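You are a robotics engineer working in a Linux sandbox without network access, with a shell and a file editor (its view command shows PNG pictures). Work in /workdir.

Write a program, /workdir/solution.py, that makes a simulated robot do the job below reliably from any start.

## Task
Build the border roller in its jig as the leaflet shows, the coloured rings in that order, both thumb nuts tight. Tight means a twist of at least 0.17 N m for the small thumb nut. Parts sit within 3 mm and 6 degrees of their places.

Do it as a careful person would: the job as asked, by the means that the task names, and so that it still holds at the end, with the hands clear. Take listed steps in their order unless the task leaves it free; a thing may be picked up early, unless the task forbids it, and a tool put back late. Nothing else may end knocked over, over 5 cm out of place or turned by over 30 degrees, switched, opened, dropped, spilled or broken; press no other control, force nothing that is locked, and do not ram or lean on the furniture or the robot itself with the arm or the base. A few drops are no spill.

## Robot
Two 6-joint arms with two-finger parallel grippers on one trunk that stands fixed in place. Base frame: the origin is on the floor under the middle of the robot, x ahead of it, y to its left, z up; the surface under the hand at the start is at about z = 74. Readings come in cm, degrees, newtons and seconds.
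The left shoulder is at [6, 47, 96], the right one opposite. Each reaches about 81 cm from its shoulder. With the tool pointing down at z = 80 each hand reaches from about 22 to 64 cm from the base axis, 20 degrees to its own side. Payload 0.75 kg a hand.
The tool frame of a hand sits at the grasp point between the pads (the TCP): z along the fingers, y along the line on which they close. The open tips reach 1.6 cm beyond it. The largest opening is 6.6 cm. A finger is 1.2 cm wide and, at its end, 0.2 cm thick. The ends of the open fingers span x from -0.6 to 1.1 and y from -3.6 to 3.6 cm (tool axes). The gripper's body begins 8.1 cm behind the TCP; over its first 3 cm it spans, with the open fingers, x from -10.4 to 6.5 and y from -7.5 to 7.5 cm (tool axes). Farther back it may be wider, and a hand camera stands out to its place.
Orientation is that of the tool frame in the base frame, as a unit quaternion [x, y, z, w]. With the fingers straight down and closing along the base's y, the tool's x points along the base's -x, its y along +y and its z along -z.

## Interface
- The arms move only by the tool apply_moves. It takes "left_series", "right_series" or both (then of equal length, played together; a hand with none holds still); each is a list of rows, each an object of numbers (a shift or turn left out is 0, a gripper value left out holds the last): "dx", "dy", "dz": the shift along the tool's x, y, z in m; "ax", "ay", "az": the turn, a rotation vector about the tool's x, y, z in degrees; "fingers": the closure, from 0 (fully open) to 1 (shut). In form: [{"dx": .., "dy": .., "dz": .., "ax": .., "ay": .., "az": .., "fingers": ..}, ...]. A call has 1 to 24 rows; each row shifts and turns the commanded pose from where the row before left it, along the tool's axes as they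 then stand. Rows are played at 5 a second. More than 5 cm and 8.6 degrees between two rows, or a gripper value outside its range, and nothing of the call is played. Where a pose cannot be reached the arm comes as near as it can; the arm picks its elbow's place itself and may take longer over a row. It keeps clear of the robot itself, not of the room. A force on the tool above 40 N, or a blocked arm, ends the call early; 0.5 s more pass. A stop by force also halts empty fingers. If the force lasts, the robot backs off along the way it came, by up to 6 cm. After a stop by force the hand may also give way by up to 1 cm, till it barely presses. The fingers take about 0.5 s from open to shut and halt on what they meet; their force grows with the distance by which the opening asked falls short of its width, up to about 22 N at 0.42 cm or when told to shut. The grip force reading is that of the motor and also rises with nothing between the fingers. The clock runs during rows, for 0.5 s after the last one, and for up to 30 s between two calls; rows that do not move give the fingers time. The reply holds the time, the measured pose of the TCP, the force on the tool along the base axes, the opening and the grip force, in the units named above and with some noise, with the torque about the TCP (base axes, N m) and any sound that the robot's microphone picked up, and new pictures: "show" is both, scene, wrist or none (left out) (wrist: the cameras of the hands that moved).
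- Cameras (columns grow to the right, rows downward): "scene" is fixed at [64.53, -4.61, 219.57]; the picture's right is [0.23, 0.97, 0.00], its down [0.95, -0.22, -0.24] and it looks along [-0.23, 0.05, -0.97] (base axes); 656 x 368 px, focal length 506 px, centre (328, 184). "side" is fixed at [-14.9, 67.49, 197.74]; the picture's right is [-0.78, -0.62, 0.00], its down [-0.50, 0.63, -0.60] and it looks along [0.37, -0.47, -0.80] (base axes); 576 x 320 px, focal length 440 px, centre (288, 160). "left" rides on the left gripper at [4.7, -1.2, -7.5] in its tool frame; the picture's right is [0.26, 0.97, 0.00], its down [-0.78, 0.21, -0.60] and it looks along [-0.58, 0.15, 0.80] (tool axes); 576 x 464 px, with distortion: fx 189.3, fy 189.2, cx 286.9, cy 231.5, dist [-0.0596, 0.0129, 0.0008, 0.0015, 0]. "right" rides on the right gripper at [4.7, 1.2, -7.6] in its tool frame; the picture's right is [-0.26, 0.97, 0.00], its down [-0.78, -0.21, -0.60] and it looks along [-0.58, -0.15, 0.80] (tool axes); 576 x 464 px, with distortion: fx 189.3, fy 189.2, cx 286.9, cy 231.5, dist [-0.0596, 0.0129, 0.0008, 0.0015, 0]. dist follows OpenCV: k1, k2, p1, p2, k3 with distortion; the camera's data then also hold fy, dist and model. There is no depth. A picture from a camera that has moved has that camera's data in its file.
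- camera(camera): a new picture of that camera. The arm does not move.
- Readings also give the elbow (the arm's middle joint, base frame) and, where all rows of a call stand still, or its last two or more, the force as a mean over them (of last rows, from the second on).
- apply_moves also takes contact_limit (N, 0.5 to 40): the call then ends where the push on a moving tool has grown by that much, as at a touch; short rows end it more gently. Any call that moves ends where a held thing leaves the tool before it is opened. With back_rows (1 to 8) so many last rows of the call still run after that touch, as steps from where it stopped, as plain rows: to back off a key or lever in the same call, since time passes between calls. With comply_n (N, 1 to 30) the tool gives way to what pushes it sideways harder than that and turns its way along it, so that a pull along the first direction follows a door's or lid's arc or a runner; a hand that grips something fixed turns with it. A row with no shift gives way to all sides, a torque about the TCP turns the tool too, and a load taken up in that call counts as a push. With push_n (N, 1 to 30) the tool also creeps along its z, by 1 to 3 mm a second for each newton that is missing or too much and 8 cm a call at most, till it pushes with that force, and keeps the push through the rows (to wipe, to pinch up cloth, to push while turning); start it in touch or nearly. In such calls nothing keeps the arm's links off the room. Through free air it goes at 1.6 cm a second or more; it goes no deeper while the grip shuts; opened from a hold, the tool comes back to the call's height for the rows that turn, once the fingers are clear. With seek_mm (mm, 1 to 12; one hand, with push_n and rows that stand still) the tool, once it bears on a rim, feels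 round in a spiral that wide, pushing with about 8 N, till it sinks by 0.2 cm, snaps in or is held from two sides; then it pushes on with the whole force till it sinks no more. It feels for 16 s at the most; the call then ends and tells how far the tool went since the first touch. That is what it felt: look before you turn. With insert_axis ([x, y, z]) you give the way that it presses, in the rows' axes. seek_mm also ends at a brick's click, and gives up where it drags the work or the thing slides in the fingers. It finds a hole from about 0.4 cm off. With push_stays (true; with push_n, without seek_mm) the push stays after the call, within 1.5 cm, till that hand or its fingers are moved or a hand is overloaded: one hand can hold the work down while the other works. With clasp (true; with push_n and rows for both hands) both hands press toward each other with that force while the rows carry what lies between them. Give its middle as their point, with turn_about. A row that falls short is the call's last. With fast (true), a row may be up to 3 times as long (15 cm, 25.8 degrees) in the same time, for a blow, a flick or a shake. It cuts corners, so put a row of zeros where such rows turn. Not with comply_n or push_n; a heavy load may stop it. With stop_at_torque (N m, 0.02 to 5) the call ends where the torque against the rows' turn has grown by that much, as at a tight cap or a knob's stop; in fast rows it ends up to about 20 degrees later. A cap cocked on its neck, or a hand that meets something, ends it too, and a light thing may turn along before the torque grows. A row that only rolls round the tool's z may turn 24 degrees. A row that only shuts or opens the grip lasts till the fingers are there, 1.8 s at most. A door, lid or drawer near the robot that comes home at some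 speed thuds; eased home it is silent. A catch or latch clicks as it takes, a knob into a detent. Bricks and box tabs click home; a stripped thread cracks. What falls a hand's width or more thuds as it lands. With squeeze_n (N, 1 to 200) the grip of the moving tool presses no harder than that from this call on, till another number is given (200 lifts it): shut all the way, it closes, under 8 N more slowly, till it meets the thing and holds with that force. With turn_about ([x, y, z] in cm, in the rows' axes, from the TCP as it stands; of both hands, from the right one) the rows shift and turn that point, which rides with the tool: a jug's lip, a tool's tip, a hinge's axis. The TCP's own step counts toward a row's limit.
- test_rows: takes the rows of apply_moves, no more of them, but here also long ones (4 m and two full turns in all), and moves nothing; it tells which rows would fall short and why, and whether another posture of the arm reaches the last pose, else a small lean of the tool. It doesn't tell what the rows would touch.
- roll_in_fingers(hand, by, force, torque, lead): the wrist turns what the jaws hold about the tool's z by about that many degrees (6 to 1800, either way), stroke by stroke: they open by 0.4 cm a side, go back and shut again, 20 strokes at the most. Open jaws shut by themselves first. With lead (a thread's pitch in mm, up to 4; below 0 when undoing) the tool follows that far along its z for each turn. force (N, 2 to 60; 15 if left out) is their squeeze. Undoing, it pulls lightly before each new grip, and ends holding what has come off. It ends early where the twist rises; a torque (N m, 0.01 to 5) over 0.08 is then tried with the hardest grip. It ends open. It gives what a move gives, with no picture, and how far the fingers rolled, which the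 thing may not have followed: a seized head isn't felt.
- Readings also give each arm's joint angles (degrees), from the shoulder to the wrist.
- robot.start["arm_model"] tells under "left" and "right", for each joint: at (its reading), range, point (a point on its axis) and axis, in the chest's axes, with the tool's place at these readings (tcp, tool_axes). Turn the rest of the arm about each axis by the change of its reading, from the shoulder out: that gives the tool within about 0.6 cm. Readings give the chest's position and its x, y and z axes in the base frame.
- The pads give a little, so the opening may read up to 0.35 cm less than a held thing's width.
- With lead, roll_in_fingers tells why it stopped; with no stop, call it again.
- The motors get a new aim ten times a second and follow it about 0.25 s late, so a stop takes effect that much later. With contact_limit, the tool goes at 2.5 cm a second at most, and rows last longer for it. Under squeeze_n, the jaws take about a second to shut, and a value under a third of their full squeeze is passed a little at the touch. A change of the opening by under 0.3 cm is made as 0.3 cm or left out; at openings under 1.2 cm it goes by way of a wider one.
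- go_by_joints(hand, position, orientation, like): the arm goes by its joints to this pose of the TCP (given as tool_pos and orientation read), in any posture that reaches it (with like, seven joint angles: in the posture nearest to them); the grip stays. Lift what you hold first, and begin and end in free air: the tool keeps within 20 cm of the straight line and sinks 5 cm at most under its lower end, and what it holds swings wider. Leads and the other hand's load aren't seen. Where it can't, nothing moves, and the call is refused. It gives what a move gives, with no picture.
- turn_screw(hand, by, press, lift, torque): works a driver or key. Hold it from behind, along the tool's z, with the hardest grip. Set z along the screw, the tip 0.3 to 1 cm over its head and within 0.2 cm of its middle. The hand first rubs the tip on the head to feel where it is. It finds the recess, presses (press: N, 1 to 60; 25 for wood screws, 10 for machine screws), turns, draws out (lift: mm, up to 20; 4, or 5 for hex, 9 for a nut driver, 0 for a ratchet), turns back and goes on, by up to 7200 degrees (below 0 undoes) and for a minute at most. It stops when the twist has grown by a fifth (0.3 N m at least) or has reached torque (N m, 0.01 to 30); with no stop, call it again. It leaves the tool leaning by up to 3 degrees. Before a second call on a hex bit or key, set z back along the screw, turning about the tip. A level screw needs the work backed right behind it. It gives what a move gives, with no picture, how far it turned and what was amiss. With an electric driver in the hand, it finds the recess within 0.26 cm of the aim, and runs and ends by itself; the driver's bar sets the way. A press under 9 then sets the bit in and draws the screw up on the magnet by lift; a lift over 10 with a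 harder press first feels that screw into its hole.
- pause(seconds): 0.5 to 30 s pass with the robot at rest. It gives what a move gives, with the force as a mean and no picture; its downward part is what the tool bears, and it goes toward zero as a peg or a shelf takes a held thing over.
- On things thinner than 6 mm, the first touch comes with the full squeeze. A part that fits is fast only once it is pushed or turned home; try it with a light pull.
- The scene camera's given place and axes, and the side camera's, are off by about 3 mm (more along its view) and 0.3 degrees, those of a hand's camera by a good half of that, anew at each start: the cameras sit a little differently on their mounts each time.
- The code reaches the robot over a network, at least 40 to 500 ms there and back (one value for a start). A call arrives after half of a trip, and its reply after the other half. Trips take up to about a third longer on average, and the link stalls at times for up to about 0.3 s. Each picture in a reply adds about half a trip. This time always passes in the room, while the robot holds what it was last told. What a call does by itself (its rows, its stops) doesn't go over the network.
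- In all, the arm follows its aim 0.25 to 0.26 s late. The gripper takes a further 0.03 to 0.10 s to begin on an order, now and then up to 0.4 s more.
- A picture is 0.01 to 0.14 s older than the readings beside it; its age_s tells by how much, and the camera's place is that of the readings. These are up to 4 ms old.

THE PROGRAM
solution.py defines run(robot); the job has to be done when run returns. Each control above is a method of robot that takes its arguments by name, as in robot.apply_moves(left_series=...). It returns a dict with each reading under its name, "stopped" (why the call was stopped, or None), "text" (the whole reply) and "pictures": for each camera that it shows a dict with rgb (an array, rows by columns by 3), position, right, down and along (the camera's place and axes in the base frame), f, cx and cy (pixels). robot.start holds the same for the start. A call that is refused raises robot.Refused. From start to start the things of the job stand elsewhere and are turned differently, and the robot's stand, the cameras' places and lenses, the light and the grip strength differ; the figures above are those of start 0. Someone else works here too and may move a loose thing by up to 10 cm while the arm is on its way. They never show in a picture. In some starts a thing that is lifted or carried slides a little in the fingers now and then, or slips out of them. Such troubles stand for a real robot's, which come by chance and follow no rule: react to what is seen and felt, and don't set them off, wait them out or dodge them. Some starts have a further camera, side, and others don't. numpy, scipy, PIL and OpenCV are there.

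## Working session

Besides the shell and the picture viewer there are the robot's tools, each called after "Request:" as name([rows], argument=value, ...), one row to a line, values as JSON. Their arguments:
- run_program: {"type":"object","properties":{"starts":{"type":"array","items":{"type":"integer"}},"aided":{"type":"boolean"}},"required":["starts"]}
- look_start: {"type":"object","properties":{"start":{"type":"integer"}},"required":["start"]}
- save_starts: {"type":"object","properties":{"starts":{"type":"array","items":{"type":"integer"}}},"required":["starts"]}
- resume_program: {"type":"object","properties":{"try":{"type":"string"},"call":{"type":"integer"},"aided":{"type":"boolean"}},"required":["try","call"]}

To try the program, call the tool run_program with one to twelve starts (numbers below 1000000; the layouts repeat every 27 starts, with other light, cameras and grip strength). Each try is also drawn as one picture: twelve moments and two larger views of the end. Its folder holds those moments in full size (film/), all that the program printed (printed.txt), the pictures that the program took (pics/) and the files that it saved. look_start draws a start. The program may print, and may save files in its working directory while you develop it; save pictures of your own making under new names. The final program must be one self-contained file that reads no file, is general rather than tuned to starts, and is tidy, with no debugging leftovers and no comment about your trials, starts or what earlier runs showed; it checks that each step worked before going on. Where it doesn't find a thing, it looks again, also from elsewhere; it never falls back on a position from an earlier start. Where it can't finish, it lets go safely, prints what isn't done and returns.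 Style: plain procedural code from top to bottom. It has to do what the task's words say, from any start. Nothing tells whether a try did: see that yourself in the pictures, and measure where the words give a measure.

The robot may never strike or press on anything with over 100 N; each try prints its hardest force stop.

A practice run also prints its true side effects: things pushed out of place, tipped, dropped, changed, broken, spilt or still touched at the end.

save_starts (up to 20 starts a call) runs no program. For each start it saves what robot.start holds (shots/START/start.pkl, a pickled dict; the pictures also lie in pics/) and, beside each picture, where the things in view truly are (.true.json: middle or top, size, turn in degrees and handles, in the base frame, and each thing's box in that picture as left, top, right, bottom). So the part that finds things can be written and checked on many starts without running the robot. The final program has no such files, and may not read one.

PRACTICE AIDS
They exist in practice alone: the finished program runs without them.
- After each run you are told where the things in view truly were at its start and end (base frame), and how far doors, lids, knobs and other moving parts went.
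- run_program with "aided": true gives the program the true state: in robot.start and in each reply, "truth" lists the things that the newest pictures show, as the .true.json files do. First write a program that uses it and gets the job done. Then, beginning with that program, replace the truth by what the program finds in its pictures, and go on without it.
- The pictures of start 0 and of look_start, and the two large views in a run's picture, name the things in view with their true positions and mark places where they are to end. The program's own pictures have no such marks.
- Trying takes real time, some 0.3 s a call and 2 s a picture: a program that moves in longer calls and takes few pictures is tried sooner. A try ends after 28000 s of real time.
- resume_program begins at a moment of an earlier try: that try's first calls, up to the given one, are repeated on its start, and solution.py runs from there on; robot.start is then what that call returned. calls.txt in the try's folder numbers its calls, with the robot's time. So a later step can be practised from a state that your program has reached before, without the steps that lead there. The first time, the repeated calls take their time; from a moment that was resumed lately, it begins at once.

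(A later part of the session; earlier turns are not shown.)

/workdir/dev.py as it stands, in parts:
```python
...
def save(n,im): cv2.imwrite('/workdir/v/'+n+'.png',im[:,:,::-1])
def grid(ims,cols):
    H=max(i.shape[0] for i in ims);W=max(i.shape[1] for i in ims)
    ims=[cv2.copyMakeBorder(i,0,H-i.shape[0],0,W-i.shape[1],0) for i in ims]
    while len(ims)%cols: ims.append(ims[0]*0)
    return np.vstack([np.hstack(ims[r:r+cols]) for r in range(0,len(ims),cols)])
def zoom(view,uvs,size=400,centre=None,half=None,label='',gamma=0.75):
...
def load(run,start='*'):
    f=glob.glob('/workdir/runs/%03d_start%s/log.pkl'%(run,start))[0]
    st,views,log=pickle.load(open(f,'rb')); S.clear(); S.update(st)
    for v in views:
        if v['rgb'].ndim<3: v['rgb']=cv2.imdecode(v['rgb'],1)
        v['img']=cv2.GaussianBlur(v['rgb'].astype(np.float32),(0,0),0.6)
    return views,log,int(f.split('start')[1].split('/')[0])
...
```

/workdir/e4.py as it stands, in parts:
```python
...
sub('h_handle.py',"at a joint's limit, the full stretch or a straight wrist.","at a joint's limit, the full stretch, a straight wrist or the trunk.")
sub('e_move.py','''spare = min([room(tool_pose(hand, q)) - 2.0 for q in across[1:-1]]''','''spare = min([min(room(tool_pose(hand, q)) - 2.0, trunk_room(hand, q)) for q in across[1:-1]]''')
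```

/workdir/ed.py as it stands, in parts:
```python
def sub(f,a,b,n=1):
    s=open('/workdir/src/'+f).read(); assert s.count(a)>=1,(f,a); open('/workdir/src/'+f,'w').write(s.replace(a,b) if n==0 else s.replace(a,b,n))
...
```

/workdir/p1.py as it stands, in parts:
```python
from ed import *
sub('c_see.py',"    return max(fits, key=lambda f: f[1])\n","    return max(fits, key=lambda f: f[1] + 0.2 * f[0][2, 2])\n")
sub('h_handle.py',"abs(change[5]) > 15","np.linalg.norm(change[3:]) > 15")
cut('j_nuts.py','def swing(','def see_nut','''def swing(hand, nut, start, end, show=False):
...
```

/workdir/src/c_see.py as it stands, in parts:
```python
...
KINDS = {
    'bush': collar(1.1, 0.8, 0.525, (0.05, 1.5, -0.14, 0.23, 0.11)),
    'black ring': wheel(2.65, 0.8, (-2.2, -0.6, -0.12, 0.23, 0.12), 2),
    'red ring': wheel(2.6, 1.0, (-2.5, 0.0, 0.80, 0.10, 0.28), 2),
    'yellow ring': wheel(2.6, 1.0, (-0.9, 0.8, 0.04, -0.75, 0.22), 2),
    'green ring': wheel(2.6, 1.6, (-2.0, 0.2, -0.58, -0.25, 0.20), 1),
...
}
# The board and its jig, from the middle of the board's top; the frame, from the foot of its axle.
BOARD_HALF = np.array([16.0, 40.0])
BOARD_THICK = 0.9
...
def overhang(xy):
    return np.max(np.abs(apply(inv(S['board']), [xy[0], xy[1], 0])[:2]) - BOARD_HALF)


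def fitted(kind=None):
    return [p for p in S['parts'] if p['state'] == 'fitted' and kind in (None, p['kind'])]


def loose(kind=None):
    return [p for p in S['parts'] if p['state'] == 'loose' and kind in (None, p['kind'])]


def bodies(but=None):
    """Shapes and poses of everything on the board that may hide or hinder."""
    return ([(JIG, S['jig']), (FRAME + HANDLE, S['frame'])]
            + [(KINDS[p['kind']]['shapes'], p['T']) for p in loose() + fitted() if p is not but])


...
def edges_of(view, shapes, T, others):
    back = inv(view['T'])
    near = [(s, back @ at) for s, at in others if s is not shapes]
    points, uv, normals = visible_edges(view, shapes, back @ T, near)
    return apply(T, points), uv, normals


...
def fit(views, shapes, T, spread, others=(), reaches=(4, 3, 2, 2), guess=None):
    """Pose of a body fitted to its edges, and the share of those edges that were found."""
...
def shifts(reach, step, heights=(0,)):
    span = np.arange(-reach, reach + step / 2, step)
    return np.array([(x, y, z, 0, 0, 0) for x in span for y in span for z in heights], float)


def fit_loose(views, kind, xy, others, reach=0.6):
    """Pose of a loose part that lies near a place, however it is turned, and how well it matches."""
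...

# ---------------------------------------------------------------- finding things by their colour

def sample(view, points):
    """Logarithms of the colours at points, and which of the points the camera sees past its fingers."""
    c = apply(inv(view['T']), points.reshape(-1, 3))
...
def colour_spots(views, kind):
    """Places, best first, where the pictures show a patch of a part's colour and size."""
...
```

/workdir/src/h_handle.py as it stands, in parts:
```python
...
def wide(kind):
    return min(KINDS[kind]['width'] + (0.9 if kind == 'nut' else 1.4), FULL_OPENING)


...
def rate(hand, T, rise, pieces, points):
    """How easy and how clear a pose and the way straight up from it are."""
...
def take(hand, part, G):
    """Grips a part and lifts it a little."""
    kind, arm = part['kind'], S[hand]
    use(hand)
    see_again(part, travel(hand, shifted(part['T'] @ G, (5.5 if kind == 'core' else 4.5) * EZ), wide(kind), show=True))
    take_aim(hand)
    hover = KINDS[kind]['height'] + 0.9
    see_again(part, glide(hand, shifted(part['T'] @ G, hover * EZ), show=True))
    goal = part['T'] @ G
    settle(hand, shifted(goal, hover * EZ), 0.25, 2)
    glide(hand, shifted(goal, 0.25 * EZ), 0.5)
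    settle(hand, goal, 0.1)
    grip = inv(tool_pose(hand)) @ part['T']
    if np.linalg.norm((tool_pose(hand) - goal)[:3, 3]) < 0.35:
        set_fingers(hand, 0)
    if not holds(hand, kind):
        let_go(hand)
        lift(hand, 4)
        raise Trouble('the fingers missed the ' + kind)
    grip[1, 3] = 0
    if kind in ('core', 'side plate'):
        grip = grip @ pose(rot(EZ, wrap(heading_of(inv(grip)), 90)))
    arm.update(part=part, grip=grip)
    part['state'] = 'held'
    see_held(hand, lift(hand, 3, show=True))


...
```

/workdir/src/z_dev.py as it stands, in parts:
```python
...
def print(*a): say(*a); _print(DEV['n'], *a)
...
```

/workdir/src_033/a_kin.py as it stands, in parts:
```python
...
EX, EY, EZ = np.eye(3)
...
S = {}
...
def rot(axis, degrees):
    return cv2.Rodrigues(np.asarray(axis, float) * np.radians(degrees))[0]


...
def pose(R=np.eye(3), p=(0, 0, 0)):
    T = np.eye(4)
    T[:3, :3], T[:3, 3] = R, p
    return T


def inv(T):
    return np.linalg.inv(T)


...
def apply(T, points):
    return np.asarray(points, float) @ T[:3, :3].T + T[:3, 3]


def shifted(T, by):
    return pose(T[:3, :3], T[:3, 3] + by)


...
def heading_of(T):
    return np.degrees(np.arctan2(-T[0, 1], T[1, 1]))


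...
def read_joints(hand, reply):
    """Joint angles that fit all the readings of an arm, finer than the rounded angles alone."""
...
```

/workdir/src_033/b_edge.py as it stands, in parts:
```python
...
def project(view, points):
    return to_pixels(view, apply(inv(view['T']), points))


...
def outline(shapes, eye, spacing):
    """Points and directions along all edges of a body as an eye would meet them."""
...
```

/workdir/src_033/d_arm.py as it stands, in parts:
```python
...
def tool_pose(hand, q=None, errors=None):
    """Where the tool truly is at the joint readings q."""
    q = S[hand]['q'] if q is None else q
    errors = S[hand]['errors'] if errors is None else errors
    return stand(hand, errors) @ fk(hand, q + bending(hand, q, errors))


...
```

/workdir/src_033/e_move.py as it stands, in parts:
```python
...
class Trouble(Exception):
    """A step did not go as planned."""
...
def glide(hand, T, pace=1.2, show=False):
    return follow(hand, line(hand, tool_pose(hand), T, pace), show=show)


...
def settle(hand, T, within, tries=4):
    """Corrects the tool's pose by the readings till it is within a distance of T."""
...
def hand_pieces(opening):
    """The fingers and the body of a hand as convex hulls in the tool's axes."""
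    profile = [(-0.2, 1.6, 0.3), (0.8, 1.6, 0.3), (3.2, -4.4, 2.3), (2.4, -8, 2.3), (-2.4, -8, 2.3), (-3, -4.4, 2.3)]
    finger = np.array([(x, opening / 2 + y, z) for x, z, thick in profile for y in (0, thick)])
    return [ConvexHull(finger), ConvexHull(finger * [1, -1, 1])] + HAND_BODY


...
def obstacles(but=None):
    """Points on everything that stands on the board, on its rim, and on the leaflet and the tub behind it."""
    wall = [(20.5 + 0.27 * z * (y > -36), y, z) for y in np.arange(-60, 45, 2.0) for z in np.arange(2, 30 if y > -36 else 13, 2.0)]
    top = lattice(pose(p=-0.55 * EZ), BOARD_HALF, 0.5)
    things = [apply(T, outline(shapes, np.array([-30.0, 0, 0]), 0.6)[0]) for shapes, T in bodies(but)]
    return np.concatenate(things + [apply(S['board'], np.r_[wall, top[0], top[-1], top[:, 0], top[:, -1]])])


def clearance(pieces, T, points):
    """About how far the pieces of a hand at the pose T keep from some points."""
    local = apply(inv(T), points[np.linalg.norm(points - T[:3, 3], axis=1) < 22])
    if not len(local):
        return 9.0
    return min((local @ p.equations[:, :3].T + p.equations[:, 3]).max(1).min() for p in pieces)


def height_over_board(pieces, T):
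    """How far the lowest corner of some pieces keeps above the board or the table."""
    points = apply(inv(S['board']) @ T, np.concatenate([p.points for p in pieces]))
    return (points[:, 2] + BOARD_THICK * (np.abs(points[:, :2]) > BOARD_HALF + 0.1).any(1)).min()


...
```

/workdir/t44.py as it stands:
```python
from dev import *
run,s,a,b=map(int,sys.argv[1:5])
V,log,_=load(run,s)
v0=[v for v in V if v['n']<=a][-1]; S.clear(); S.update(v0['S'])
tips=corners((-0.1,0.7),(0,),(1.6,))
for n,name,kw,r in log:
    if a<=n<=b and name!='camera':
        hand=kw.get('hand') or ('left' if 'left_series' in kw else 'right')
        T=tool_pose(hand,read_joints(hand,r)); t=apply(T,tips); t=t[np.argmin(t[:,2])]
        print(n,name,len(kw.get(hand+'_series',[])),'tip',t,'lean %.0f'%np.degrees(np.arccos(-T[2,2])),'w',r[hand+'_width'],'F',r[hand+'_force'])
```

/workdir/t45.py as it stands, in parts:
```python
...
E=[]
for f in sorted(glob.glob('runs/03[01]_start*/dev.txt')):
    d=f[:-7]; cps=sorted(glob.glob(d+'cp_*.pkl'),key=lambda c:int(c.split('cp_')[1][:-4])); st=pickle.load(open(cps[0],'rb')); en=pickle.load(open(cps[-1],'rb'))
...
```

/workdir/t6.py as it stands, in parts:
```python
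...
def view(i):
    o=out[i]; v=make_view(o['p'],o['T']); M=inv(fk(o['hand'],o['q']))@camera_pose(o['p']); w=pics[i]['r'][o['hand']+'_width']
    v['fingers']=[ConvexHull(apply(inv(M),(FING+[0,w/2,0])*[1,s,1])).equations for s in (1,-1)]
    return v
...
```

Request:
run_program(starts=[1,2,4,8,9,12])

```text
start 1: the program ran to its end; ended at 207 s after 76 calls; force stops 0; side effects: none; picture: runs/035_start1/film.png
truly, at the start (base frame, cm): white bush middle [32.6, -9.3, 75.3], turned 51.0 degrees; square core middle [60.7, 11.0, 79.1], turned 47.0 degrees; black bar ring middle [46.0, 32.1, 75.3], turned -117.0 degrees; red dot ring middle [48.5, -25.0, 75.4], turned -32.0 degrees; yellow diamond ring middle [29.7, 20.0, 75.3], turned 112.0 degrees; green leaf ring middle [55.4, -35.4, 75.7], turned -126.0 degrees; yellow diamond ring middle [55.1, 23.1, 75.4], turned 74.0 degrees; red dot ring middle [43.3, 11.0, 75.4], turned -146.0 degrees; black bar ring middle [40.1, -15.5, 75.3], turned 87.0 degrees; end disc middle [39.5, -37.0, 75.3], turned -30.0 degrees; white bush middle [36.9, 0.2, 75.3], turned 25.0 degrees; blue side plate middle [55.5, -26.5, 76.0], turned -90.0 degrees; small thumb nut middle [60.1, -5.0, 75.6], turned -38.0 degrees; small thumb nut middle [63.8, -10.0, 74.7], turned -129.0 degrees; blue roller frame middle [49.5, -4.6, 81.4], turned -90.0 degrees; roller work board middle [46.0, -1.0, 76.0], turned -90.0 degrees
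truly, at the end (base frame, cm): white bush middle [36.3, 21.9, 75.3], turned 178.0 degrees; square core middle [41.6, 22.6, 76.5], turned 54.0 degrees; black bar ring middle [46.0, 32.1, 75.3], turned -117.0 degrees; red dot ring middle [48.5, -25.0, 75.4], turned -32.0 degrees; yellow diamond ring middle [29.7, 20.0, 75.3], turned 112.0 degrees; green leaf ring middle [55.4, -35.4, 75.7], turned -126.0 degrees; yellow diamond ring middle [55.1, 23.1, 75.4], turned 74.0 degrees; red dot ring middle [43.3, 11.0, 75.4], turned -145.0 degrees; black bar ring middle [40.1, -15.5, 75.3], turned 87.0 degrees; end disc middle [39.5, -37.0, 75.3], turned -30.0 degrees; white bush middle [36.9, 0.2, 75.3], turned 25.0 degrees; blue side plate middle [55.5, -26.5, 76.0], turned -90.0 degrees; small thumb nut middle [41.1, -28.3, 76.1], turned -114.0 degrees; small thumb nut middle [63.8, -10.0, 74.7], turned -129.0 degrees
real 205 s

start 2: the program ran to its end; ended at 196 s after 74 calls; force stops 0; side effects: none; picture: runs/035_start2/film.png
truly, at the start (base frame, cm): white bush middle [27.6, -3.5, 75.3], turned -98.0 degrees; square core middle [47.5, 17.9, 79.1], turned -177.0 degrees; black bar ring middle [41.8, 42.2, 75.3], turned -108.0 degrees; red dot ring middle [58.1, -10.6, 75.1], turned -3.0 degrees; yellow diamond ring middle [28.5, 24.9, 75.4], turned 71.0 degrees; green leaf ring middle [28.3, -23.0, 75.7], turned 86.0 degrees; yellow diamond ring middle [52.4, 25.8, 75.4], turned -71.0 degrees; red dot ring middle [39.5, 17.5, 75.4], turned -25.0 degrees; black bar ring middle [37.2, -12.0, 75.3], turned -102.0 degrees; end disc middle [35.1, -31.0, 75.3], turned -164.0 degrees; white bush middle [51.9, 7.9, 75.3], turned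 79.0 degrees; blue side plate middle [50.5, -21.5, 76.0], turned -90.0 degrees; small thumb nut middle [29.6, 2.5, 75.6], turned -169.0 degrees; small thumb nut middle [40.2, -4.4, 75.6], turned 2.0 degrees; blue roller frame middle [44.5, 0.4, 81.4], turned -90.0 degrees; roller work board middle [41.0, 4.0, 76.0], turned -90.0 degrees
truly, at the end (base frame, cm): white bush middle [43.5, 31.4, 75.9], turned 56.0 degrees; square core middle [37.3, 34.0, 76.5], turned 92.0 degrees; black bar ring middle [41.8, 42.2, 75.3], turned -108.0 degrees; red dot ring middle [58.1, -10.6, 75.1], turned -3.0 degrees; yellow diamond ring middle [28.5, 24.9, 75.4], turned 71.0 degrees; green leaf ring middle [28.3, -23.0, 75.7], turned 86.0 degrees; yellow diamond ring middle [52.4, 25.8, 75.4], turned -71.0 degrees; red dot ring middle [39.5, 17.5, 75.4], turned -25.0 degrees; black bar ring middle [37.2, -12.0, 75.3], turned -102.0 degrees; end disc middle [35.1, -31.0, 75.3], turned -164.0 degrees; white bush middle [51.9, 7.9, 75.3], turned 79.0 degrees; blue side plate middle [50.5, -21.5, 76.0], turned -90.0 degrees; small thumb nut middle [29.6, 2.5, 75.6], turned -169.0 degrees; small thumb nut middle [31.0, 16.2, 76.1], turned 0.0 degrees
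real 193 s

start 4: the program ran to its end; ended at 235 s after 80 calls; force stops 0; side effects: none; picture: runs/035_start4/film.png
truly, at the start (base frame, cm): white bush middle [34.6, 24.1, 75.0], turned 159.0 degrees; square core middle [59.9, 10.7, 79.1], turned 11.0 degrees; black bar ring middle [51.4, 36.8, 75.3], turned -48.0 degrees; red dot ring middle [53.1, -18.9, 75.4], turned -64.0 degrees; yellow diamond ring middle [37.3, 18.0, 75.4], turned -167.0 degrees; green leaf ring middle [36.6, -36.6, 75.7], turned -32.0 degrees; yellow diamond ring middle [66.0, 21.0, 75.4], turned 169.0 degrees; red dot ring middle [50.7, 11.4, 75.4], turned 154.0 degrees; black bar ring middle [38.7, -18.5, 75.3], turned 113.0 degrees; end disc middle [55.3, -34.3, 75.3], turned 9.0 degrees; white bush middle [66.0, -18.0, 75.3], turned 149.0 degrees; blue side plate middle [60.5, -26.5, 76.0], turned -90.0 degrees; small thumb nut middle [45.7, -9.3, 75.6], turned -134.0 degrees; small thumb nut middle [66.4, -11.7, 75.6], turned -44.0 degrees; blue roller frame middle [54.5, -4.6, 81.4], turned -90.0 degrees; roller work board middle [51.0, -1.0, 76.0], turned -90.0 degrees
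truly, at the end (base frame, cm): white bush middle [38.3, -0.8, 75.9], turned 80.0 degrees; square core middle [41.5, 31.1, 76.5], turned 160.0 degrees; black bar ring middle [51.4, 36.7, 75.3], turned -48.0 degrees; red dot ring middle [53.1, -19.0, 75.4], turned -64.0 degrees; yellow diamond ring middle [37.3, 17.9, 75.4], turned -167.0 degrees; green leaf ring middle [36.6, -36.7, 75.7], turned -32.0 degrees; yellow diamond ring middle [66.0, 20.9, 75.4], turned 169.0 degrees; red dot ring middle [50.7, 11.3, 75.4], turned 154.0 degrees; black bar ring middle [38.7, -18.6, 75.3], turned 113.0 degrees; end disc middle [55.3, -34.4, 75.3], turned 9.0 degrees; white bush middle [66.0, -18.0, 75.3], turned 149.0 degrees; blue side plate middle [60.5, -26.6, 76.0], turned -90.0 degrees; small thumb nut middle [45.7, -9.4, 75.6], turned -134.0 degrees; small thumb nut middle [39.9, -2.2, 76.1], turned 66.0 degrees
real 233 s

start 8: the program ran to its end; ended at 191 s after 75 calls; force stops 0; side effects: none; picture: runs/035_start8/film.png
truly, at the start (base frame, cm): white bush middle [28.8, -5.6, 74.4], turned 24.0 degrees; square core middle [61.0, 8.5, 79.1], turned -168.0 degrees; black bar ring middle [47.3, 33.1, 75.3], turned -17.0 degrees; red dot ring middle [57.2, -12.9, 75.4], turned -23.0 degrees; yellow diamond ring middle [40.1, 25.6, 75.4], turned 2.0 degrees; green leaf ring middle [33.2, -38.2, 75.7], turned -37.0 degrees; yellow diamond ring middle [60.9, 21.2, 75.4], turned 136.0 degrees; red dot ring middle [44.5, 12.5, 75.4], turned -25.0 degrees; black bar ring middle [35.2, -18.8, 75.3], turned 72.0 degrees; end disc middle [41.5, -31.2, 75.3], turned -5.0 degrees; white bush middle [43.5, -19.5, 75.3], turned -145.0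 degrees; blue side plate middle [55.5, -26.5, 76.0], turned -90.0 degrees; small thumb nut middle [43.7, -12.3, 75.6], turned 76.0 degrees; small thumb nut middle [33.2, 0.1, 75.6], turned 69.0 degrees; blue roller frame middle [49.5, -4.6, 81.4], turned -90.0 degrees; roller work board middle [46.0, -1.0, 76.0], turned -90.0 degrees
truly, at the end (base frame, cm): white bush middle [28.8, -5.6, 74.4], turned 24.0 degrees; square core middle [53.0, 29.1, 76.5], turned 6.0 degrees; black bar ring middle [47.3, 33.1, 75.3], turned -17.0 degrees; red dot ring middle [57.2, -12.9, 75.4], turned -23.0 degrees; yellow diamond ring middle [40.1, 25.6, 75.4], turned 2.0 degrees; green leaf ring middle [33.2, -38.2, 75.7], turned -37.0 degrees; yellow diamond ring middle [60.9, 21.2, 75.4], turned 136.0 degrees; red dot ring middle [44.5, 12.5, 75.4], turned -25.0 degrees; black bar ring middle [35.2, -18.8, 75.3], turned 72.0 degrees; end disc middle [41.5, -31.2, 75.3], turned -5.0 degrees; white bush middle [35.8, -26.7, 75.9], turned -164.0 degrees; blue side plate middle [55.5, -26.5, 76.0], turned -90.0 degrees; small thumb nut middle [43.4, -11.9, 75.6], turned 81.0 degrees; small thumb nut middle [33.2, 0.1, 75.6], turned 69.0 degrees
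real 185 s

start 9: the program ran to its end; ended at 226 s after 80 calls; force stops 0; side effects: none; picture: runs/035_start9/film.png
truly, at the start (base frame, cm): white bush middle [28.0, -7.9, 74.4], turned 70.0 degrees; square core middle [54.3, 15.0, 79.1], turned 94.0 degrees; black bar ring middle [47.6, 36.9, 75.3], turned -132.0 degrees; red dot ring middle [42.9, -3.7, 75.4], turned -60.0 degrees; yellow diamond ring middle [29.7, 22.9, 75.3], turned 107.0 degrees; green leaf ring middle [35.8, -28.8, 75.7], turned 78.0 degrees; yellow diamond ring middle [59.3, 30.9, 75.4], turned 86.0 degrees; red dot ring middle [44.7, 21.8, 75.4], turned 72.0 degrees; black bar ring middle [41.1, -20.3, 75.3], turned -155.0 degrees; end disc middle [48.2, -25.2, 75.3], turned -89.0 degrees; white bush middle [36.5, 6.0, 75.3], turned -90.0 degrees; blue side plate middle [55.5, -21.5, 76.0], turned -90.0 degrees; small thumb nut middle [53.2, -13.1, 75.6], turned -29.0 degrees; small thumb nut middle [58.0, -0.9, 75.6], turned -5.0 degrees; blue roller frame middle [49.5, 0.4, 81.4], turned -90.0 degrees; roller work board middle [46.0, 4.0, 76.0], turned -90.0 degrees
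truly, at the end (base frame, cm): white bush middle [35.8, -9.5, 75.9], turned -172.0 degrees; square core middle [45.3, 28.5, 76.5], turned 49.0 degrees; black bar ring middle [47.6, 36.9, 75.3], turned -132.0 degrees; red dot ring middle [42.9, -3.7, 75.4], turned -60.0 degrees; yellow diamond ring middle [29.7, 22.9, 75.3], turned 107.0 degrees; green leaf ring middle [35.8, -28.8, 75.7], turned 78.0 degrees; yellow diamond ring middle [59.3, 30.9, 75.4], turned 86.0 degrees; red dot ring middle [44.7, 21.8, 75.4], turned 72.0 degrees; black bar ring middle [41.1, -20.3, 75.3], turned -155.0 degrees; end disc middle [48.2, -25.2, 75.3], turned -89.0 degrees; white bush middle [36.5, 6.0, 75.3], turned -90.0 degrees; blue side plate middle [55.5, -21.5, 76.0], turned -90.0 degrees; small thumb nut middle [36.9, -0.5, 76.1], turned -162.0 degrees; small thumb nut middle [58.0, -0.9, 75.6], turned -5.0 degrees
real 226 s

start 12: the program ran to its end; ended at 205 s after 74 calls; force stops 1, the hardest at 40 N; side effects: none; picture: runs/035_start12/film.png
truly, at the start (base frame, cm): white bush middle [28.1, 28.6, 74.4], turned -162.0 degrees; square core middle [61.3, 10.6, 79.1], turned 156.0 degrees; black bar ring middle [43.9, 36.3, 75.3], turned 147.0 degrees; red dot ring middle [57.8, -16.7, 75.4], turned 58.0 degrees; yellow diamond ring middle [39.1, 22.2, 75.4], turned -85.0 degrees; green leaf ring middle [36.5, -33.5, 75.7], turned -30.0 degrees; yellow diamond ring middle [62.7, 21.6, 75.2], turned 90.0 degrees; red dot ring middle [46.5, 14.1, 75.4], turned 131.0 degrees; black bar ring middle [61.7, -6.1, 75.3], turned -78.0 degrees; end disc middle [53.5, -34.2, 75.3], turned -10.0 degrees; white bush middle [36.5, 1.0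, 75.3], turned -90.0 degrees; blue side plate middle [55.5, -26.5, 76.0], turned -90.0 degrees; small thumb nut middle [34.1, -3.3, 75.6], turned 101.0 degrees; small thumb nut middle [47.3, -23.6, 75.6], turned -110.0 degrees; blue roller frame middle [49.5, -4.6, 81.4], turned -90.0 degrees; roller work board middle [46.0, -1.0, 76.0], turned -90.0 degrees
truly, at the end (base frame, cm): white bush middle [28.1, 28.6, 74.4], turned -162.0 degrees; square core middle [47.0, 18.8, 76.5], turned -173.0 degrees; black bar ring middle [43.9, 36.3, 75.3], turned 147.0 degrees; red dot ring middle [57.8, -16.7, 75.4], turned 58.0 degrees; yellow diamond ring middle [39.1, 22.2, 75.4], turned -85.0 degrees; green leaf ring middle [36.5, -33.5, 75.7], turned -30.0 degrees; yellow diamond ring middle [62.7, 21.6, 75.2], turned 90.0 degrees; red dot ring middle [46.5, 14.1, 75.4], turned 131.0 degrees; black bar ring middle [61.7, -6.1, 75.3], turned -78.0 degrees; end disc middle [53.5, -34.2, 75.3], turned -10.0 degrees; white bush middle [36.5, 1.0, 75.3], turned -90.0 degrees; blue side plate middle [55.5, -26.5, 76.0], turned -90.0 degrees; small thumb nut middle [34.1, -3.3, 75.6], turned 101.0 degrees; small thumb nut middle [43.7, -25.5, 76.1], turned 163.0 degrees
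real 213 s
```

```bash
cd /workdir; grep -E "toppled|views|trouble|CP|TEXT" runs/035_start*/dev.txt | sed 's/runs\/035_//; s/\/dev.txt//' | cut -c1-210; cat runs/035_start12/dev.txt | cut -c1-150 | sed -n 1,40p
```

```text
start1:  32   98 toppled bush [36.99 21.69 76.76] [0.44 0.89 0.13]
start1:  35  112 views [33, 34, 35]
start1:  35  112 CP bush real 130
start1:  51  146 toppled nut [ 40.45 -28.88  76.76] [ 0.89 -0.39  0.21]
start1:  55  160 views [52, 53, 55]
start1:  55  160 CP nut real 169
start1:  70  189 toppled core [37.62 25.5  77.58] [ 0.68 -0.52  0.52]
start1:  74  202 views [71, 72, 74]
start1:  74  202 CP core real 202
start1:  76  207 CP end real 205
start12:  29   92    TEXT ['stops so far: 1, the hardest at 40 N', 'stopped in row 1 (left hand): the force on the tool passed its limit at 40 N (the readings are from after the stop); the commanded pose is now
start12:  30   92    TEXT ['stops so far: 1, the hardest at 40 N']
start12:  30   92 trouble the left arm did not get there: stopped in row 1 (left hand): the force on the tool passed its limit at 40 N (the readings are from after the stop); the commanded pose is now the measu
start12:  30   92 CP bush real 124
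start12:  31   98    TEXT ['stops so far: 1, the hardest at 40 N']
start12:  32  101    TEXT ['stops so far: 1, the hardest at 40 N']
start12:  33  106    TEXT ['stops so far: 1, the hardest at 40 N']
start12:  34  108    TEXT ['stops so far: 1, the hardest at 40 N']
start12:  35  110    TEXT ['stops so far: 1, the hardest at 40 N']
start12:  36  111    TEXT ['stops so far: 1, the hardest at 40 N']
start12:  37  113    TEXT ['stops so far: 1, the hardest at 40 N']
start12:  38  114    TEXT ['stops so far: 1, the hardest at 40 N']
start12:  39  115    TEXT ['stops so far: 1, the hardest at 40 N']
start12:  40  116    TEXT ['stops so far: 1, the hardest at 40 N']
start12:  41  118    TEXT ['stops so far: 1, the hardest at 40 N']
start12:  42  124    TEXT ['stops so far: 1, the hardest at 40 N']
start12:  43  126    TEXT ['stops so far: 1, the hardest at 40 N']
start12:  44  127    TEXT ['stops so far: 1, the hardest at 40 N']
start12:  45  128    TEXT ['stops so far: 1, the hardest at 40 N']
start12:  46  130    TEXT ['stops so far: 1, the hardest at 40 N']
start12:  46  130 toppled nut [ 44.09 -24.41  76.84] [-0.29 -0.95  0.09]
start12:  47  136    TEXT ['stops so far: 1, the hardest at 40 N']
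start12:  48  137    TEXT ['stops so far: 1, the hardest at 40 N']
start12:  49  141    TEXT ['stops so far: 1, the hardest at 40 N']
start12:  50  147    TEXT ['stops so far: 1, the hardest at 40 N']
start12:  50  147 views [48, 49, 50]
start12:  50  147 CP nut real 170
start12:  51  150    TEXT ['stops so far: 1, the hardest at 40 N']
start12:  52  155    TEXT ['stops so far: 1, the hardest at 40 N']
start12:  53  156    TEXT ['stops so far: 1, the hardest at 40 N']
start12:  54  159    TEXT ['stops so far: 1, the hardest at 40 N']
start12:  55  160    TEXT ['stops so far: 1, the hardest at 40 N']
start12:  56  161    TEXT ['stops so far: 1, the hardest at 40 N']
start12:  57  163    TEXT ['stops so far: 1, the hardest at 40 N']
start12:  58  164    TEXT ['stops so far: 1, the hardest at 40 N']
start12:  59  165    TEXT ['stops so far: 1, the hardest at 40 N']
start12:  60  166    TEXT ['stops so far: 1, the hardest at 40 N']
start12:  61  167    TEXT ['stops so far: 1, the hardest at 40 N']
start12:  62  168    TEXT ['stops so far: 1, the hardest at 40 N']
start12:  63  170    TEXT ['stops so far: 1, the hardest at 40 N']
start12:  64  176    TEXT ['stops so far: 1, the hardest at 40 N']
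start12:  65  179    TEXT ['stops so far: 1, the hardest at 40 N']
start12:  66  181    TEXT ['stops so far: 1, the hardest at 40 N']
start12:  67  182    TEXT ['stops so far: 1, the hardest at 40 N']
start12:  68  184    TEXT ['stops so far: 1, the hardest at 40 N']
start12:  68  184 toppled core [51.94 19.72 77.87] [-0.98 -0.08  0.17]
start12:  69  190    TEXT ['stops so far: 1, the hardest at 40 N']
start12:  70  191    TEXT ['stops so far: 1, the hardest at 40 N']
start12:  71  194    TEXT ['stops so far: 1, the hardest at 40 N']
start12:  72  200    TEXT ['stops so far: 1, the hardest at 40 N']
start12:  72  200 views [70, 71, 72]
start12:  72  200 CP core real 209
start12:  73  204    TEXT ['stops so far: 1, the hardest at 40 N']
start12:  74  205    TEXT ['stops so far: 1, the hardest at 40 N']
start12:  74  205 CP end real 213
start2:  36  100 toppled bush [43.64 31.99 76.75] [ 0.83 -0.5   0.26]
start2:  39  112 views [37, 38, 39]
start2:  39  112 CP bush real 130
start2:  52  139 toppled nut [31.8  16.77 76.87] [ 0.   -1.    0.02]
start2:  56  152 views [53, 54, 56]
start2:  56  152 CP nut real 161
start2:  68  176 toppled core [37.96 28.99 77.88] [-0.02  0.99  0.14]
start2:  72  190 views [69, 70, 72]
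start2:  72  190 CP core real 191
start2:  74  196 CP end real 193
start4:  35  106 toppled bush [39.43 -0.98 76.75] [-0.95  0.17  0.26]
start4:  40  128 views [38, 39, 40]
start4:  40  128 CP bush real 147
start4:  54  160 toppled nut [41.05 -2.68 76.83] [-0.91  0.41  0.1 ]
start4:  58  176 views [56, 57, 58]
start4:  58  176 CP nut real 186
start4:  74  214 toppled core [39.92 26.62 77.88] [0.35 0.93 0.14]
start4:  78  229 views [75, 76, 78]
start4:  78  229 CP core real 230
start4:  80  235 CP end real 233
start8:  37  103 toppled bush [ 35.97 -28.17  76.76] [-0.24  0.94  0.22]
start8:  41  117 views [38, 39, 41]
start8:  41  117 CP bush real 128
start8:  55  142    TEXT ['stopped in row 7 (left hand): the held thing left the tool; the commanded pose is now the measured one']
start8:  56  143 trouble the nut has slipped in the left hand
start8:  57  144 CP nut real 150
start8:  69  171 toppled core [53.37 23.07 77.66] [-0.11  0.88  0.46]
start8:  73  186 views [71, 72, 73]
start8:  73  186 CP core real 183
start8:  75  191 CP end real 185
start9:  38  116 toppled bush [35.47 -9.09 76.78] [ 0.17 -0.97  0.19]
start9:  42  132 views [40, 41, 42]
start9:  42  132 CP bush real 149
start9:  57  162 toppled nut [36.51 -0.15 76.77] [ 0.31 -0.94  0.16]
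start9:  61  179 views [59, 60, 61]
start9:  61  179 CP nut real 186
start9:  74  207 toppled core [39.57 29.44 77.58] [ 0.67 -0.53  0.52]
start9:  78  220 views [75, 76, 78]
start9:  78  220 CP core real 223
start9:  80  226 CP end real 226
  20   58  list 14 True 14
  22   82      again 0.70 [ 0.06 -0.04 -0.02  0.02 -0.01 -0.  ]
  24   85      again 0.81 [-0.02 -0.02 -0.03 -0.06  0.    0.  ]
  29   92    TEXT ['stops so far: 1, the hardest at 40 N', 'stopped in row 1 (left hand): the force on the tool passed its limit at 40 N (the readings
  30   92    TEXT ['stops so far: 1, the hardest at 40 N']
  30   92 trouble the left arm did not get there: stopped in row 1 (left hand): the force on the tool passed its limit at 40 N (the readings are from 
  30   92 CP bush real 124
  31   98    TEXT ['stops so far: 1, the hardest at 40 N']
  32  101    TEXT ['stops so far: 1, the hardest at 40 N']
  33  106    TEXT ['stops so far: 1, the hardest at 40 N']
  34  108    TEXT ['stops so far: 1, the hardest at 40 N']
  34  108      again 0.68 [ 0.06 -0.17 -0.1   0.04 -0.06 -0.  ]
  35  110    TEXT ['stops so far: 1, the hardest at 40 N']
  36  111    TEXT ['stops so far: 1, the hardest at 40 N']
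  36  111      again 0.70 [-0.03  0.06  0.05  0.04  0.05  0.  ]
  37  113    TEXT ['stops so far: 1, the hardest at 40 N']
  38  114    TEXT ['stops so far: 1, the hardest at 40 N']
  39  115    TEXT ['stops so far: 1, the hardest at 40 N']
  40  116    TEXT ['stops so far: 1, the hardest at 40 N']
  41  118    TEXT ['stops so far: 1, the hardest at 40 N']
  41  118      held 0.63 [-0.03  0.01 -0.01  0.   -0.11 -0.  ]
  41  118  took 2.28 28.90 [-0.    0.01 -0.03  0.05  0.02 -0.12]
  42  124    TEXT ['stops so far: 1, the hardest at 40 N']
  43  126    TEXT ['stops so far: 1, the hardest at 40 N']
  44  127    TEXT ['stops so far: 1, the hardest at 40 N']
  45  128    TEXT ['stops so far: 1, the hardest at 40 N']
  46  130    TEXT ['stops so far: 1, the hardest at 40 N']
  46  130 toppled nut [ 44.09 -24.41  76.84] [-0.29 -0.95  0.09]
  47  136    TEXT ['stops so far: 1, the hardest at 40 N']
  48  137    TEXT ['stops so far: 1, the hardest at 40 N']
  49  141    TEXT ['stops so far: 1, the hardest at 40 N']
  50  147    TEXT ['stops so far: 1, the hardest at 40 N']
  50  147 views [48, 49, 50]
  50  147 CP nut real 170
  51  150    TEXT ['stops so far: 1, the hardest at 40 N']
  52  155    TEXT ['stops so far: 1, the hardest at 40 N']
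  52  155      again 0.59 [ 0.06  0.03 -0.04  0.02 -0.14 -0.2 ]
  53  156    TEXT ['stops so far: 1, the hardest at 40 N']
  54  159    TEXT ['stops so far: 1, the hardest at 40 N']
  54  159      again 0.55 [ 0.    0.    0.04 -0.06  0.17  0.06]
```

```bash
cd /workdir; python t44.py 35 12 22 31; cat > t51.py <<'E'
from dev import *
V,log,s=load(35,12)
for v in V:
    if v['n']==24:
        S.clear(); S.update(v['S']); p=loose('bush')[0]; print(p['T'][:3,3], overhang(p['T'][:2,3]), S['board'][:3,3])
        save('a',v['rgb'])
for n,name,kw,r in log:
    if 24<=n<=30:
        T=tool_pose('left',read_joints('left',r)); print(n,r['left_joint angles'],heading_of(T),height_over_board(hand_pieces(3.6),T), clearance(hand_pieces(3.6),T,obstacles(p)), [round(height_over_board([q],T),2) for q in hand_pieces(3.6)])
E
python t51.py
```

```text
22 apply_moves 4 tip [28.56 29.12 78.84] lean 40 w 3.6 F [-1.8, 0.6, 2.3]
23 go_by_joints 0 tip [28.61 29.13 78.81] lean 40 w 3.6 F [-0.5, 0.6, 0.4]
24 apply_moves 6 tip [28.78 28.92 75.99] lean 40 w 3.6 F [-3.7, 1.9, 2.7]
25 apply_moves 2 tip [28.73 28.89 76.02] lean 39 w 3.6 F [4.0, -0.4, -4.1]
26 apply_moves 1 tip [28.59 28.92 76.04] lean 39 w 3.6 F [3.0, -1.4, -4.5]
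27 apply_moves 5 tip [28.71 28.86 75.13] lean 40 w 3.48 F [-6.9, 6.3, 22.4]
28 apply_moves 2 tip [28.74 28.84 75.11] lean 40 w 3.46 F [-8.1, 8.4, 32.2]
29 apply_moves 1 tip [28.71 28.82 75.15] lean 40 w 3.58 F [-1.3, 0.7, 3.0]
30 go_by_joints 0 tip [28.71 28.82 75.15] lean 40 w 3.6 F [-1.3, 0.0, 2.9]
31 apply_moves 24 tip [33.42 44.91 94.72] lean 14 w 3.6 F [0.9, 0.6, -2.4]
[28.38 28.94 74.1 ] 1.8210672906484895 [46.2 -0.6 74.9]
24 [17.9, 27.6, 0.0, 126.9, 39.8, 53.1, -149.4] -131.68913433809607 1.032877207572452 1.3955721849950122 [1.03, 1.91, 7.44, 4.26, 7.65, 10.77, 13.2]
25 [18.0, 27.3, 0.0, 127.1, 39.8, 52.9, -149.4] -131.7621336607376 1.0665699814506164 1.3876385294230373 [1.07, 1.93, 7.51, 4.33, 7.71, 10.86, 13.25]
26 [18.0, 27.2, 0.0, 127.3, 39.8, 52.9, -149.5] -131.85739504645014 1.0925245098074154 1.3737863414087803 [1.09, 1.96, 7.51, 4.33, 7.72, 10.85, 13.26]
27 [17.6, 29.3, 0.0, 126.9, 41.2, 52.3, -152.9] -132.54193020238463 0.2193794508191529 0.6786363538026534 [0.22, 1.01, 6.65, 3.24, 6.65, 9.86, 12.37]
28 [17.5, 29.4, 0.0, 126.8, 41.3, 52.3, -153.3] -132.71007232948236 0.20613257516849237 0.6774292430959235 [0.21, 0.99, 6.67, 3.2, 6.62, 9.85, 12.36]
29 [17.5, 29.4, 0.0, 126.8, 41.4, 52.5, -153.4] -132.7634006553972 0.25243704532435673 0.6798246633119844 [0.25, 1.02, 6.69, 3.21, 6.63, 9.86, 12.39]
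30 [17.5, 29.4, 0.0, 126.8, 41.4, 52.5, -153.4] -132.7634006553972 0.25243704532435673 0.6798246633119844 [0.25, 1.02, 6.69, 3.21, 6.63, 9.86, 12.39]
```

View /workdir/v/a.png

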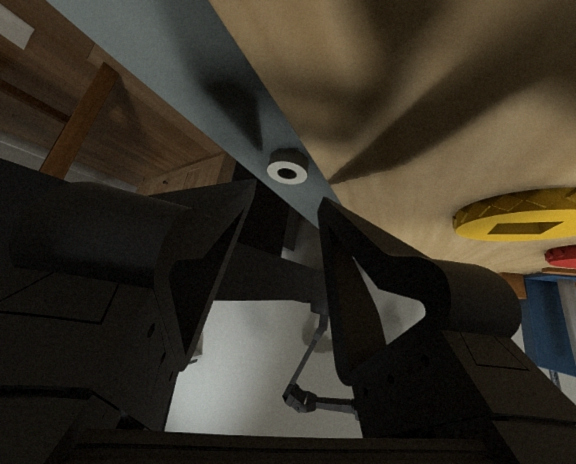

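```bash
cd /workdir; cat > p5.py <<'E'
from ed import *
sub('h_handle.py',"""    goal = part['T'] @ G
    settle(hand, shifted(goal, hover * EZ), 0.25, 2)
    glide(hand, shifted(goal, 0.25 * EZ), 0.5)
    settle(hand, goal, 0.1)
""","""    goal = part['T'] @ G
    if rate(hand, goal, hover, hand_pieces(wide(kind)), obstacles(part)) <= 0:
        raise Trouble('the fingers have no room round the ' + kind)
    settle(hand, shifted(goal, hover * EZ), 0.25, 2)
    glide(hand, shifted(goal, 0.25 * EZ), 0.5)
    if (tool_pose(hand) - goal)[2, 3] < 0.65:
        settle(hand, goal, 0.1)
""")
sub('c_see.py','''

# ---------------------------------------------------------------- finding things by their colour
''','''

def edge_maps(view):
    """How much each pixel stands out as an edge, for eight directions of the edge's normal."""
    grey = view['img'].mean(-1, keepdims=True)
    gx, gy = [cv2.Sobel(2 * view['img'] - grey, cv2.CV_32F, dx, 1 - dx) / 8 for dx in (1, 0)]
    steps = np.array([np.linalg.norm(gx * np.cos(a) + gy * np.sin(a), axis=-1) for a in np.arange(8) * np.pi / 8], np.float32)
    merits = steps / (steps + np.roll(steps, 4, 0) + 12)
    return np.array([cv2.GaussianBlur(merit, (0, 0), 0.8) - cv2.GaussianBlur(merit, (0, 0), 4) for merit in merits])


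def sweep_scores(view, maps, shapes, T, steps, others):
    """Like shift_scores, but coarser and for long level steps."""
    points, uv, normals = edges_of(view, shapes, T, others)
    moves = np.stack([(project(view, points + 0.1 * e) - uv) / 0.1 for e in (EX, EY)])
    at = np.clip(np.rint(uv + np.tensordot(steps[:, :2], moves, 1)).astype(int), 0, np.array(maps.shape[:0:-1]) - 1)
    turn = np.rint(np.arctan2(normals[:, 1], normals[:, 0]) * 8 / np.pi).astype(int) % 8
    return maps[turn, at[..., 1], at[..., 0]].sum(1), len(uv)


def lying(kind, xy, heading, tilt):
    """Pose of a part that has fallen toward a heading and has its middle at a place."""
    points, R = outline(KINDS[kind]['shapes'], np.zeros(3), 0.5)[0], rot(EZ, heading) @ rot(EY, tilt)
    T = pose(R, np.r_[xy, 0] - R[:, 2] * points[:, 2].max() / 2)
    return shifted(T, -heights_over_board(apply(T, points)).min() * EZ)


def fit_fallen(views, kind, xy, others):
    """Pose of a part that lies on its side or leans on something near a place, and how well it matches."""
    shapes, long, maps, found = KINDS[kind]['shapes'], kind == 'core', [edge_maps(view) for view in views], []
    steps = shifts(3.6, 0.2) if long else shifts(1.2, 0.15)
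    for tilt in FALLEN_TILTS.get(kind, (25, 90)):
        for heading in range(0, 360, 10 if long else 360 if tilt == 180 else 20):
            T = lying(kind, xy, heading, tilt)
            total, count = map(sum, zip(*[sweep_scores(view, m, shapes, T, steps, others) for view, m in zip(views, maps)]))
            found.append((total.max() / (count + 20), shifted(T, steps[np.argmax(total), :3])))
    fits = [fit(views, shapes, T, (0.5, 0.5, 0.3, 8, 8, 8), others) for _, T in sorted(found, key=lambda f: -f[0])[:6]]
    return max(fits, key=lambda f: f[1])


# ---------------------------------------------------------------- finding things by their colour
''')
sub('c_see.py','''def fitted(kind=None):''','''def heights_over_board(points):
    """How far points are above the board or, beside it, above the table."""
    local = apply(inv(S['board']), points)
    return local[:, 2] + BOARD_THICK * (np.abs(local[:, :2]) > BOARD_HALF + 0.1).any(1)


def fitted(kind=None):''')
sub('c_see.py','''# The board and its jig''','''FALLEN_TILTS = {'core': (20, 35, 55, 75, 98), 'nut': (35, 90, 180), 'side plate': ()}
# The board and its jig''')
sub('e_move.py','''    points = apply(inv(S['board']) @ T, np.concatenate([p.points for p in pieces]))
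    return (points[:, 2] + BOARD_THICK * (np.abs(points[:, :2]) > BOARD_HALF + 0.1).any(1)).min()
''','''    return heights_over_board(apply(T, np.concatenate([p.points for p in pieces]))).min()
''')
E
python p5.py; cat > t52.py <<'E'
from dev import *
import re
cases=[(33,0,'core',[59,60,61])]
for f in sorted(glob.glob('runs/035_start*/dev.txt')):
    s=int(f.split('start')[1].split('/')[0]); k=None
    for l in open(f):
        w=l.split()
        if w[2]=='toppled': k=w[3]
        if w[2]=='views': cases.append((35,s,k,eval(l[l.index('['):])))
ims=[]
for run,s,k,ns in cases:
    if k not in sys.argv[1:]: continue
    V,log,_=load(run,s); vs=[v for v in V if v['n'] in ns]; S.clear(); S.update(vs[-1]['S'])
    t=time.time(); out=[]
    for xy,c in colour_spots(vs,k)[:4]:
        if any(np.linalg.norm(p['T'][:2,3]-xy)<2 for p in loose()): continue
        at=np.r_[xy,S['board'][2,3]]
        close=[v for v in vs if sample(v,at[None,None])[1][0,0]]
        if not close: continue
        T0,m0=fit_loose(close,k,xy,bodies(),1.5 if k=='core' else 0.6)
        T,m=fit_fallen(close,k,xy,bodies())
        mid=apply(T,[0,0,{'core':4.25,'nut':.7,'bush':.4}[k]])
        print(run,s,k,xy,'col %.2f up %.2f fallen %.2f'%(c,m0,m),mid,'axis',T[:3,2],'y',T[2,1].round(2),len(close))
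        out.append((np.sqrt(c)*m,T,close))
    print('   %.1f s'%(time.time()-t))
    if out:
        _,T,close=max(out,key=lambda o:o[0])
        for v in close[:2]:
            uv=edges_of(v,KINDS[k]['shapes'],T,bodies())[1]
            if len(uv): ims.append(zoom(v,uv,260,label='%d %s %d'%(s,k,v['n'])))
save('a',grid(ims,6))
E
python t52.py core
```

```text
33 0 core [23.4 12.3] col 0.27 up 0.15 fallen 0.40 [20.36 12.08 75.88] axis [-0.19  0.96 -0.18] y -0.08 1
33 0 core [24.15 24.05] col 0.24 up 0.14 fallen 0.29 [23.51 21.73 76.62] axis [-0.17 -0.97 -0.15] y 0.06 2
33 0 core [58.9  -7.45] col 0.23 up 0.14 fallen 0.29 [60.79 -3.99 78.81] axis [-0.31 -0.01  0.95] y -0.0 2
33 0 core [59.15 20.3 ] col 0.22 up 0.17 fallen 0.22 [61.48 17.14 75.98] axis [-0.98  0.04 -0.19] y 0.03 3
   8.2 s
35 1 core [44.85 19.95] col 0.38 up 0.10 fallen 0.58 [42.19 21.82 76.45] axis [ 0.79 -0.58 -0.17] y -0.01 3
35 1 core [27.85 14.95] col 0.33 up 0.20 fallen 0.41 [26.49 15.71 75.7 ] axis [ 0.01  0.99 -0.12] y -0.06 1
35 1 core [27.85 23.45] col 0.30 up 0.20 fallen 0.35 [26.55 20.52 74.97] axis [ 0.01  0.96 -0.26] y -0.04 2
   6.3 s
35 12 core [63.7  27.15] col 0.33 up 0.18 fallen 0.33 [60.52 23.41 78.78] axis [-0.47  0.39  0.79] y 0.03 3
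35 12 core [45.2 18.9] col 0.31 up 0.22 fallen 0.49 [47.31 19.2  76.58] axis [-0.98 -0.12 -0.15] y 0.01 3
35 12 core [63.7  16.65] col 0.29 up 0.13 fallen 0.21 [64.36 13.41 78.98] axis [ 0.84 -0.07  0.54] y 0.06 3
   9.0 s
35 2 core [38.8 36.3] col 0.34 up 0.17 fallen 0.58 [38.2  33.7  76.49] axis [-0.02  0.98 -0.18] y -0.06 3
35 2 core [39.05 32.55] col 0.27 up 0.19 fallen 0.50 [38.2  33.69 76.46] axis [-0.02  0.98 -0.18] y -0.04 3
35 2 core [20.8  3.8] col 0.24 up 0.09 fallen 0.03 [24.49  7.03 77.18] axis [0.02 0.97 0.25] y 0.01 1
   7.6 s
35 4 core [43.4 33. ] col 0.39 up 0.20 fallen 0.56 [41.84 30.99 76.51] axis [ 0.35  0.92 -0.17] y -0.03 3
35 4 core [42.15 29.  ] col 0.31 up 0.19 fallen 0.56 [41.84 30.97 76.5 ] axis [ 0.35  0.92 -0.17] y -0.02 3
35 4 core [32.9 20. ] col 0.30 up 0.20 fallen 0.34 [36.08 18.9  78.29] axis [-0.43  0.39  0.81] y -0.08 2
35 4 core [32.65 16.25] col 0.29 up 0.15 fallen 0.34 [36.03 17.33 78.51] axis [-0.25  0.16  0.96] y -0.04 2
   10.5 s
35 8 core [53.45 30.45] col 0.40 up 0.21 fallen 0.58 [53.19 28.18 76.43] axis [-0.1   0.98 -0.18] y -0.01 3
35 8 core [54.2 26.7] col 0.31 up 0.21 fallen 0.56 [53.19 28.17 76.43] axis [-0.1   0.98 -0.18] y -0.01 3
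35 8 core [63.7  24.95] col 0.30 up 0.09 fallen 0.29 [60.23 21.84 78.48] axis [-0.3   0.48  0.83] y 0.1 3
35 8 core [28.95 15.2 ] col 0.28 up 0.12 fallen 0.29 [29.97 14.55 78.63] axis [0.27 0.5  0.82] y -0.02 1
   10.3 s
35 9 core [48.18 26.53] col 0.39 up 0.15 fallen 0.52 [45.68 28.34 76.52] axis [ 0.74 -0.66 -0.16] y 0.0 3
35 9 core [27.68 26.96] col 0.33 up 0.32 fallen 0.43 [26.39 23.37 75.84] axis [-0.01 -0.99 -0.13] y -0.02 2
35 9 core [27.61 18.46] col 0.31 up 0.32 fallen 0.40 [26.4  21.54 77.3 ] axis [-0.01 -0.97  0.24] y -0.02 2
35 9 core [25.89 21.73] col 0.30 up 0.23 fallen 0.46 [26.45 22.19 78.58] axis [0.02 0.32 0.95] y 0.02 2
   10.1 s
```

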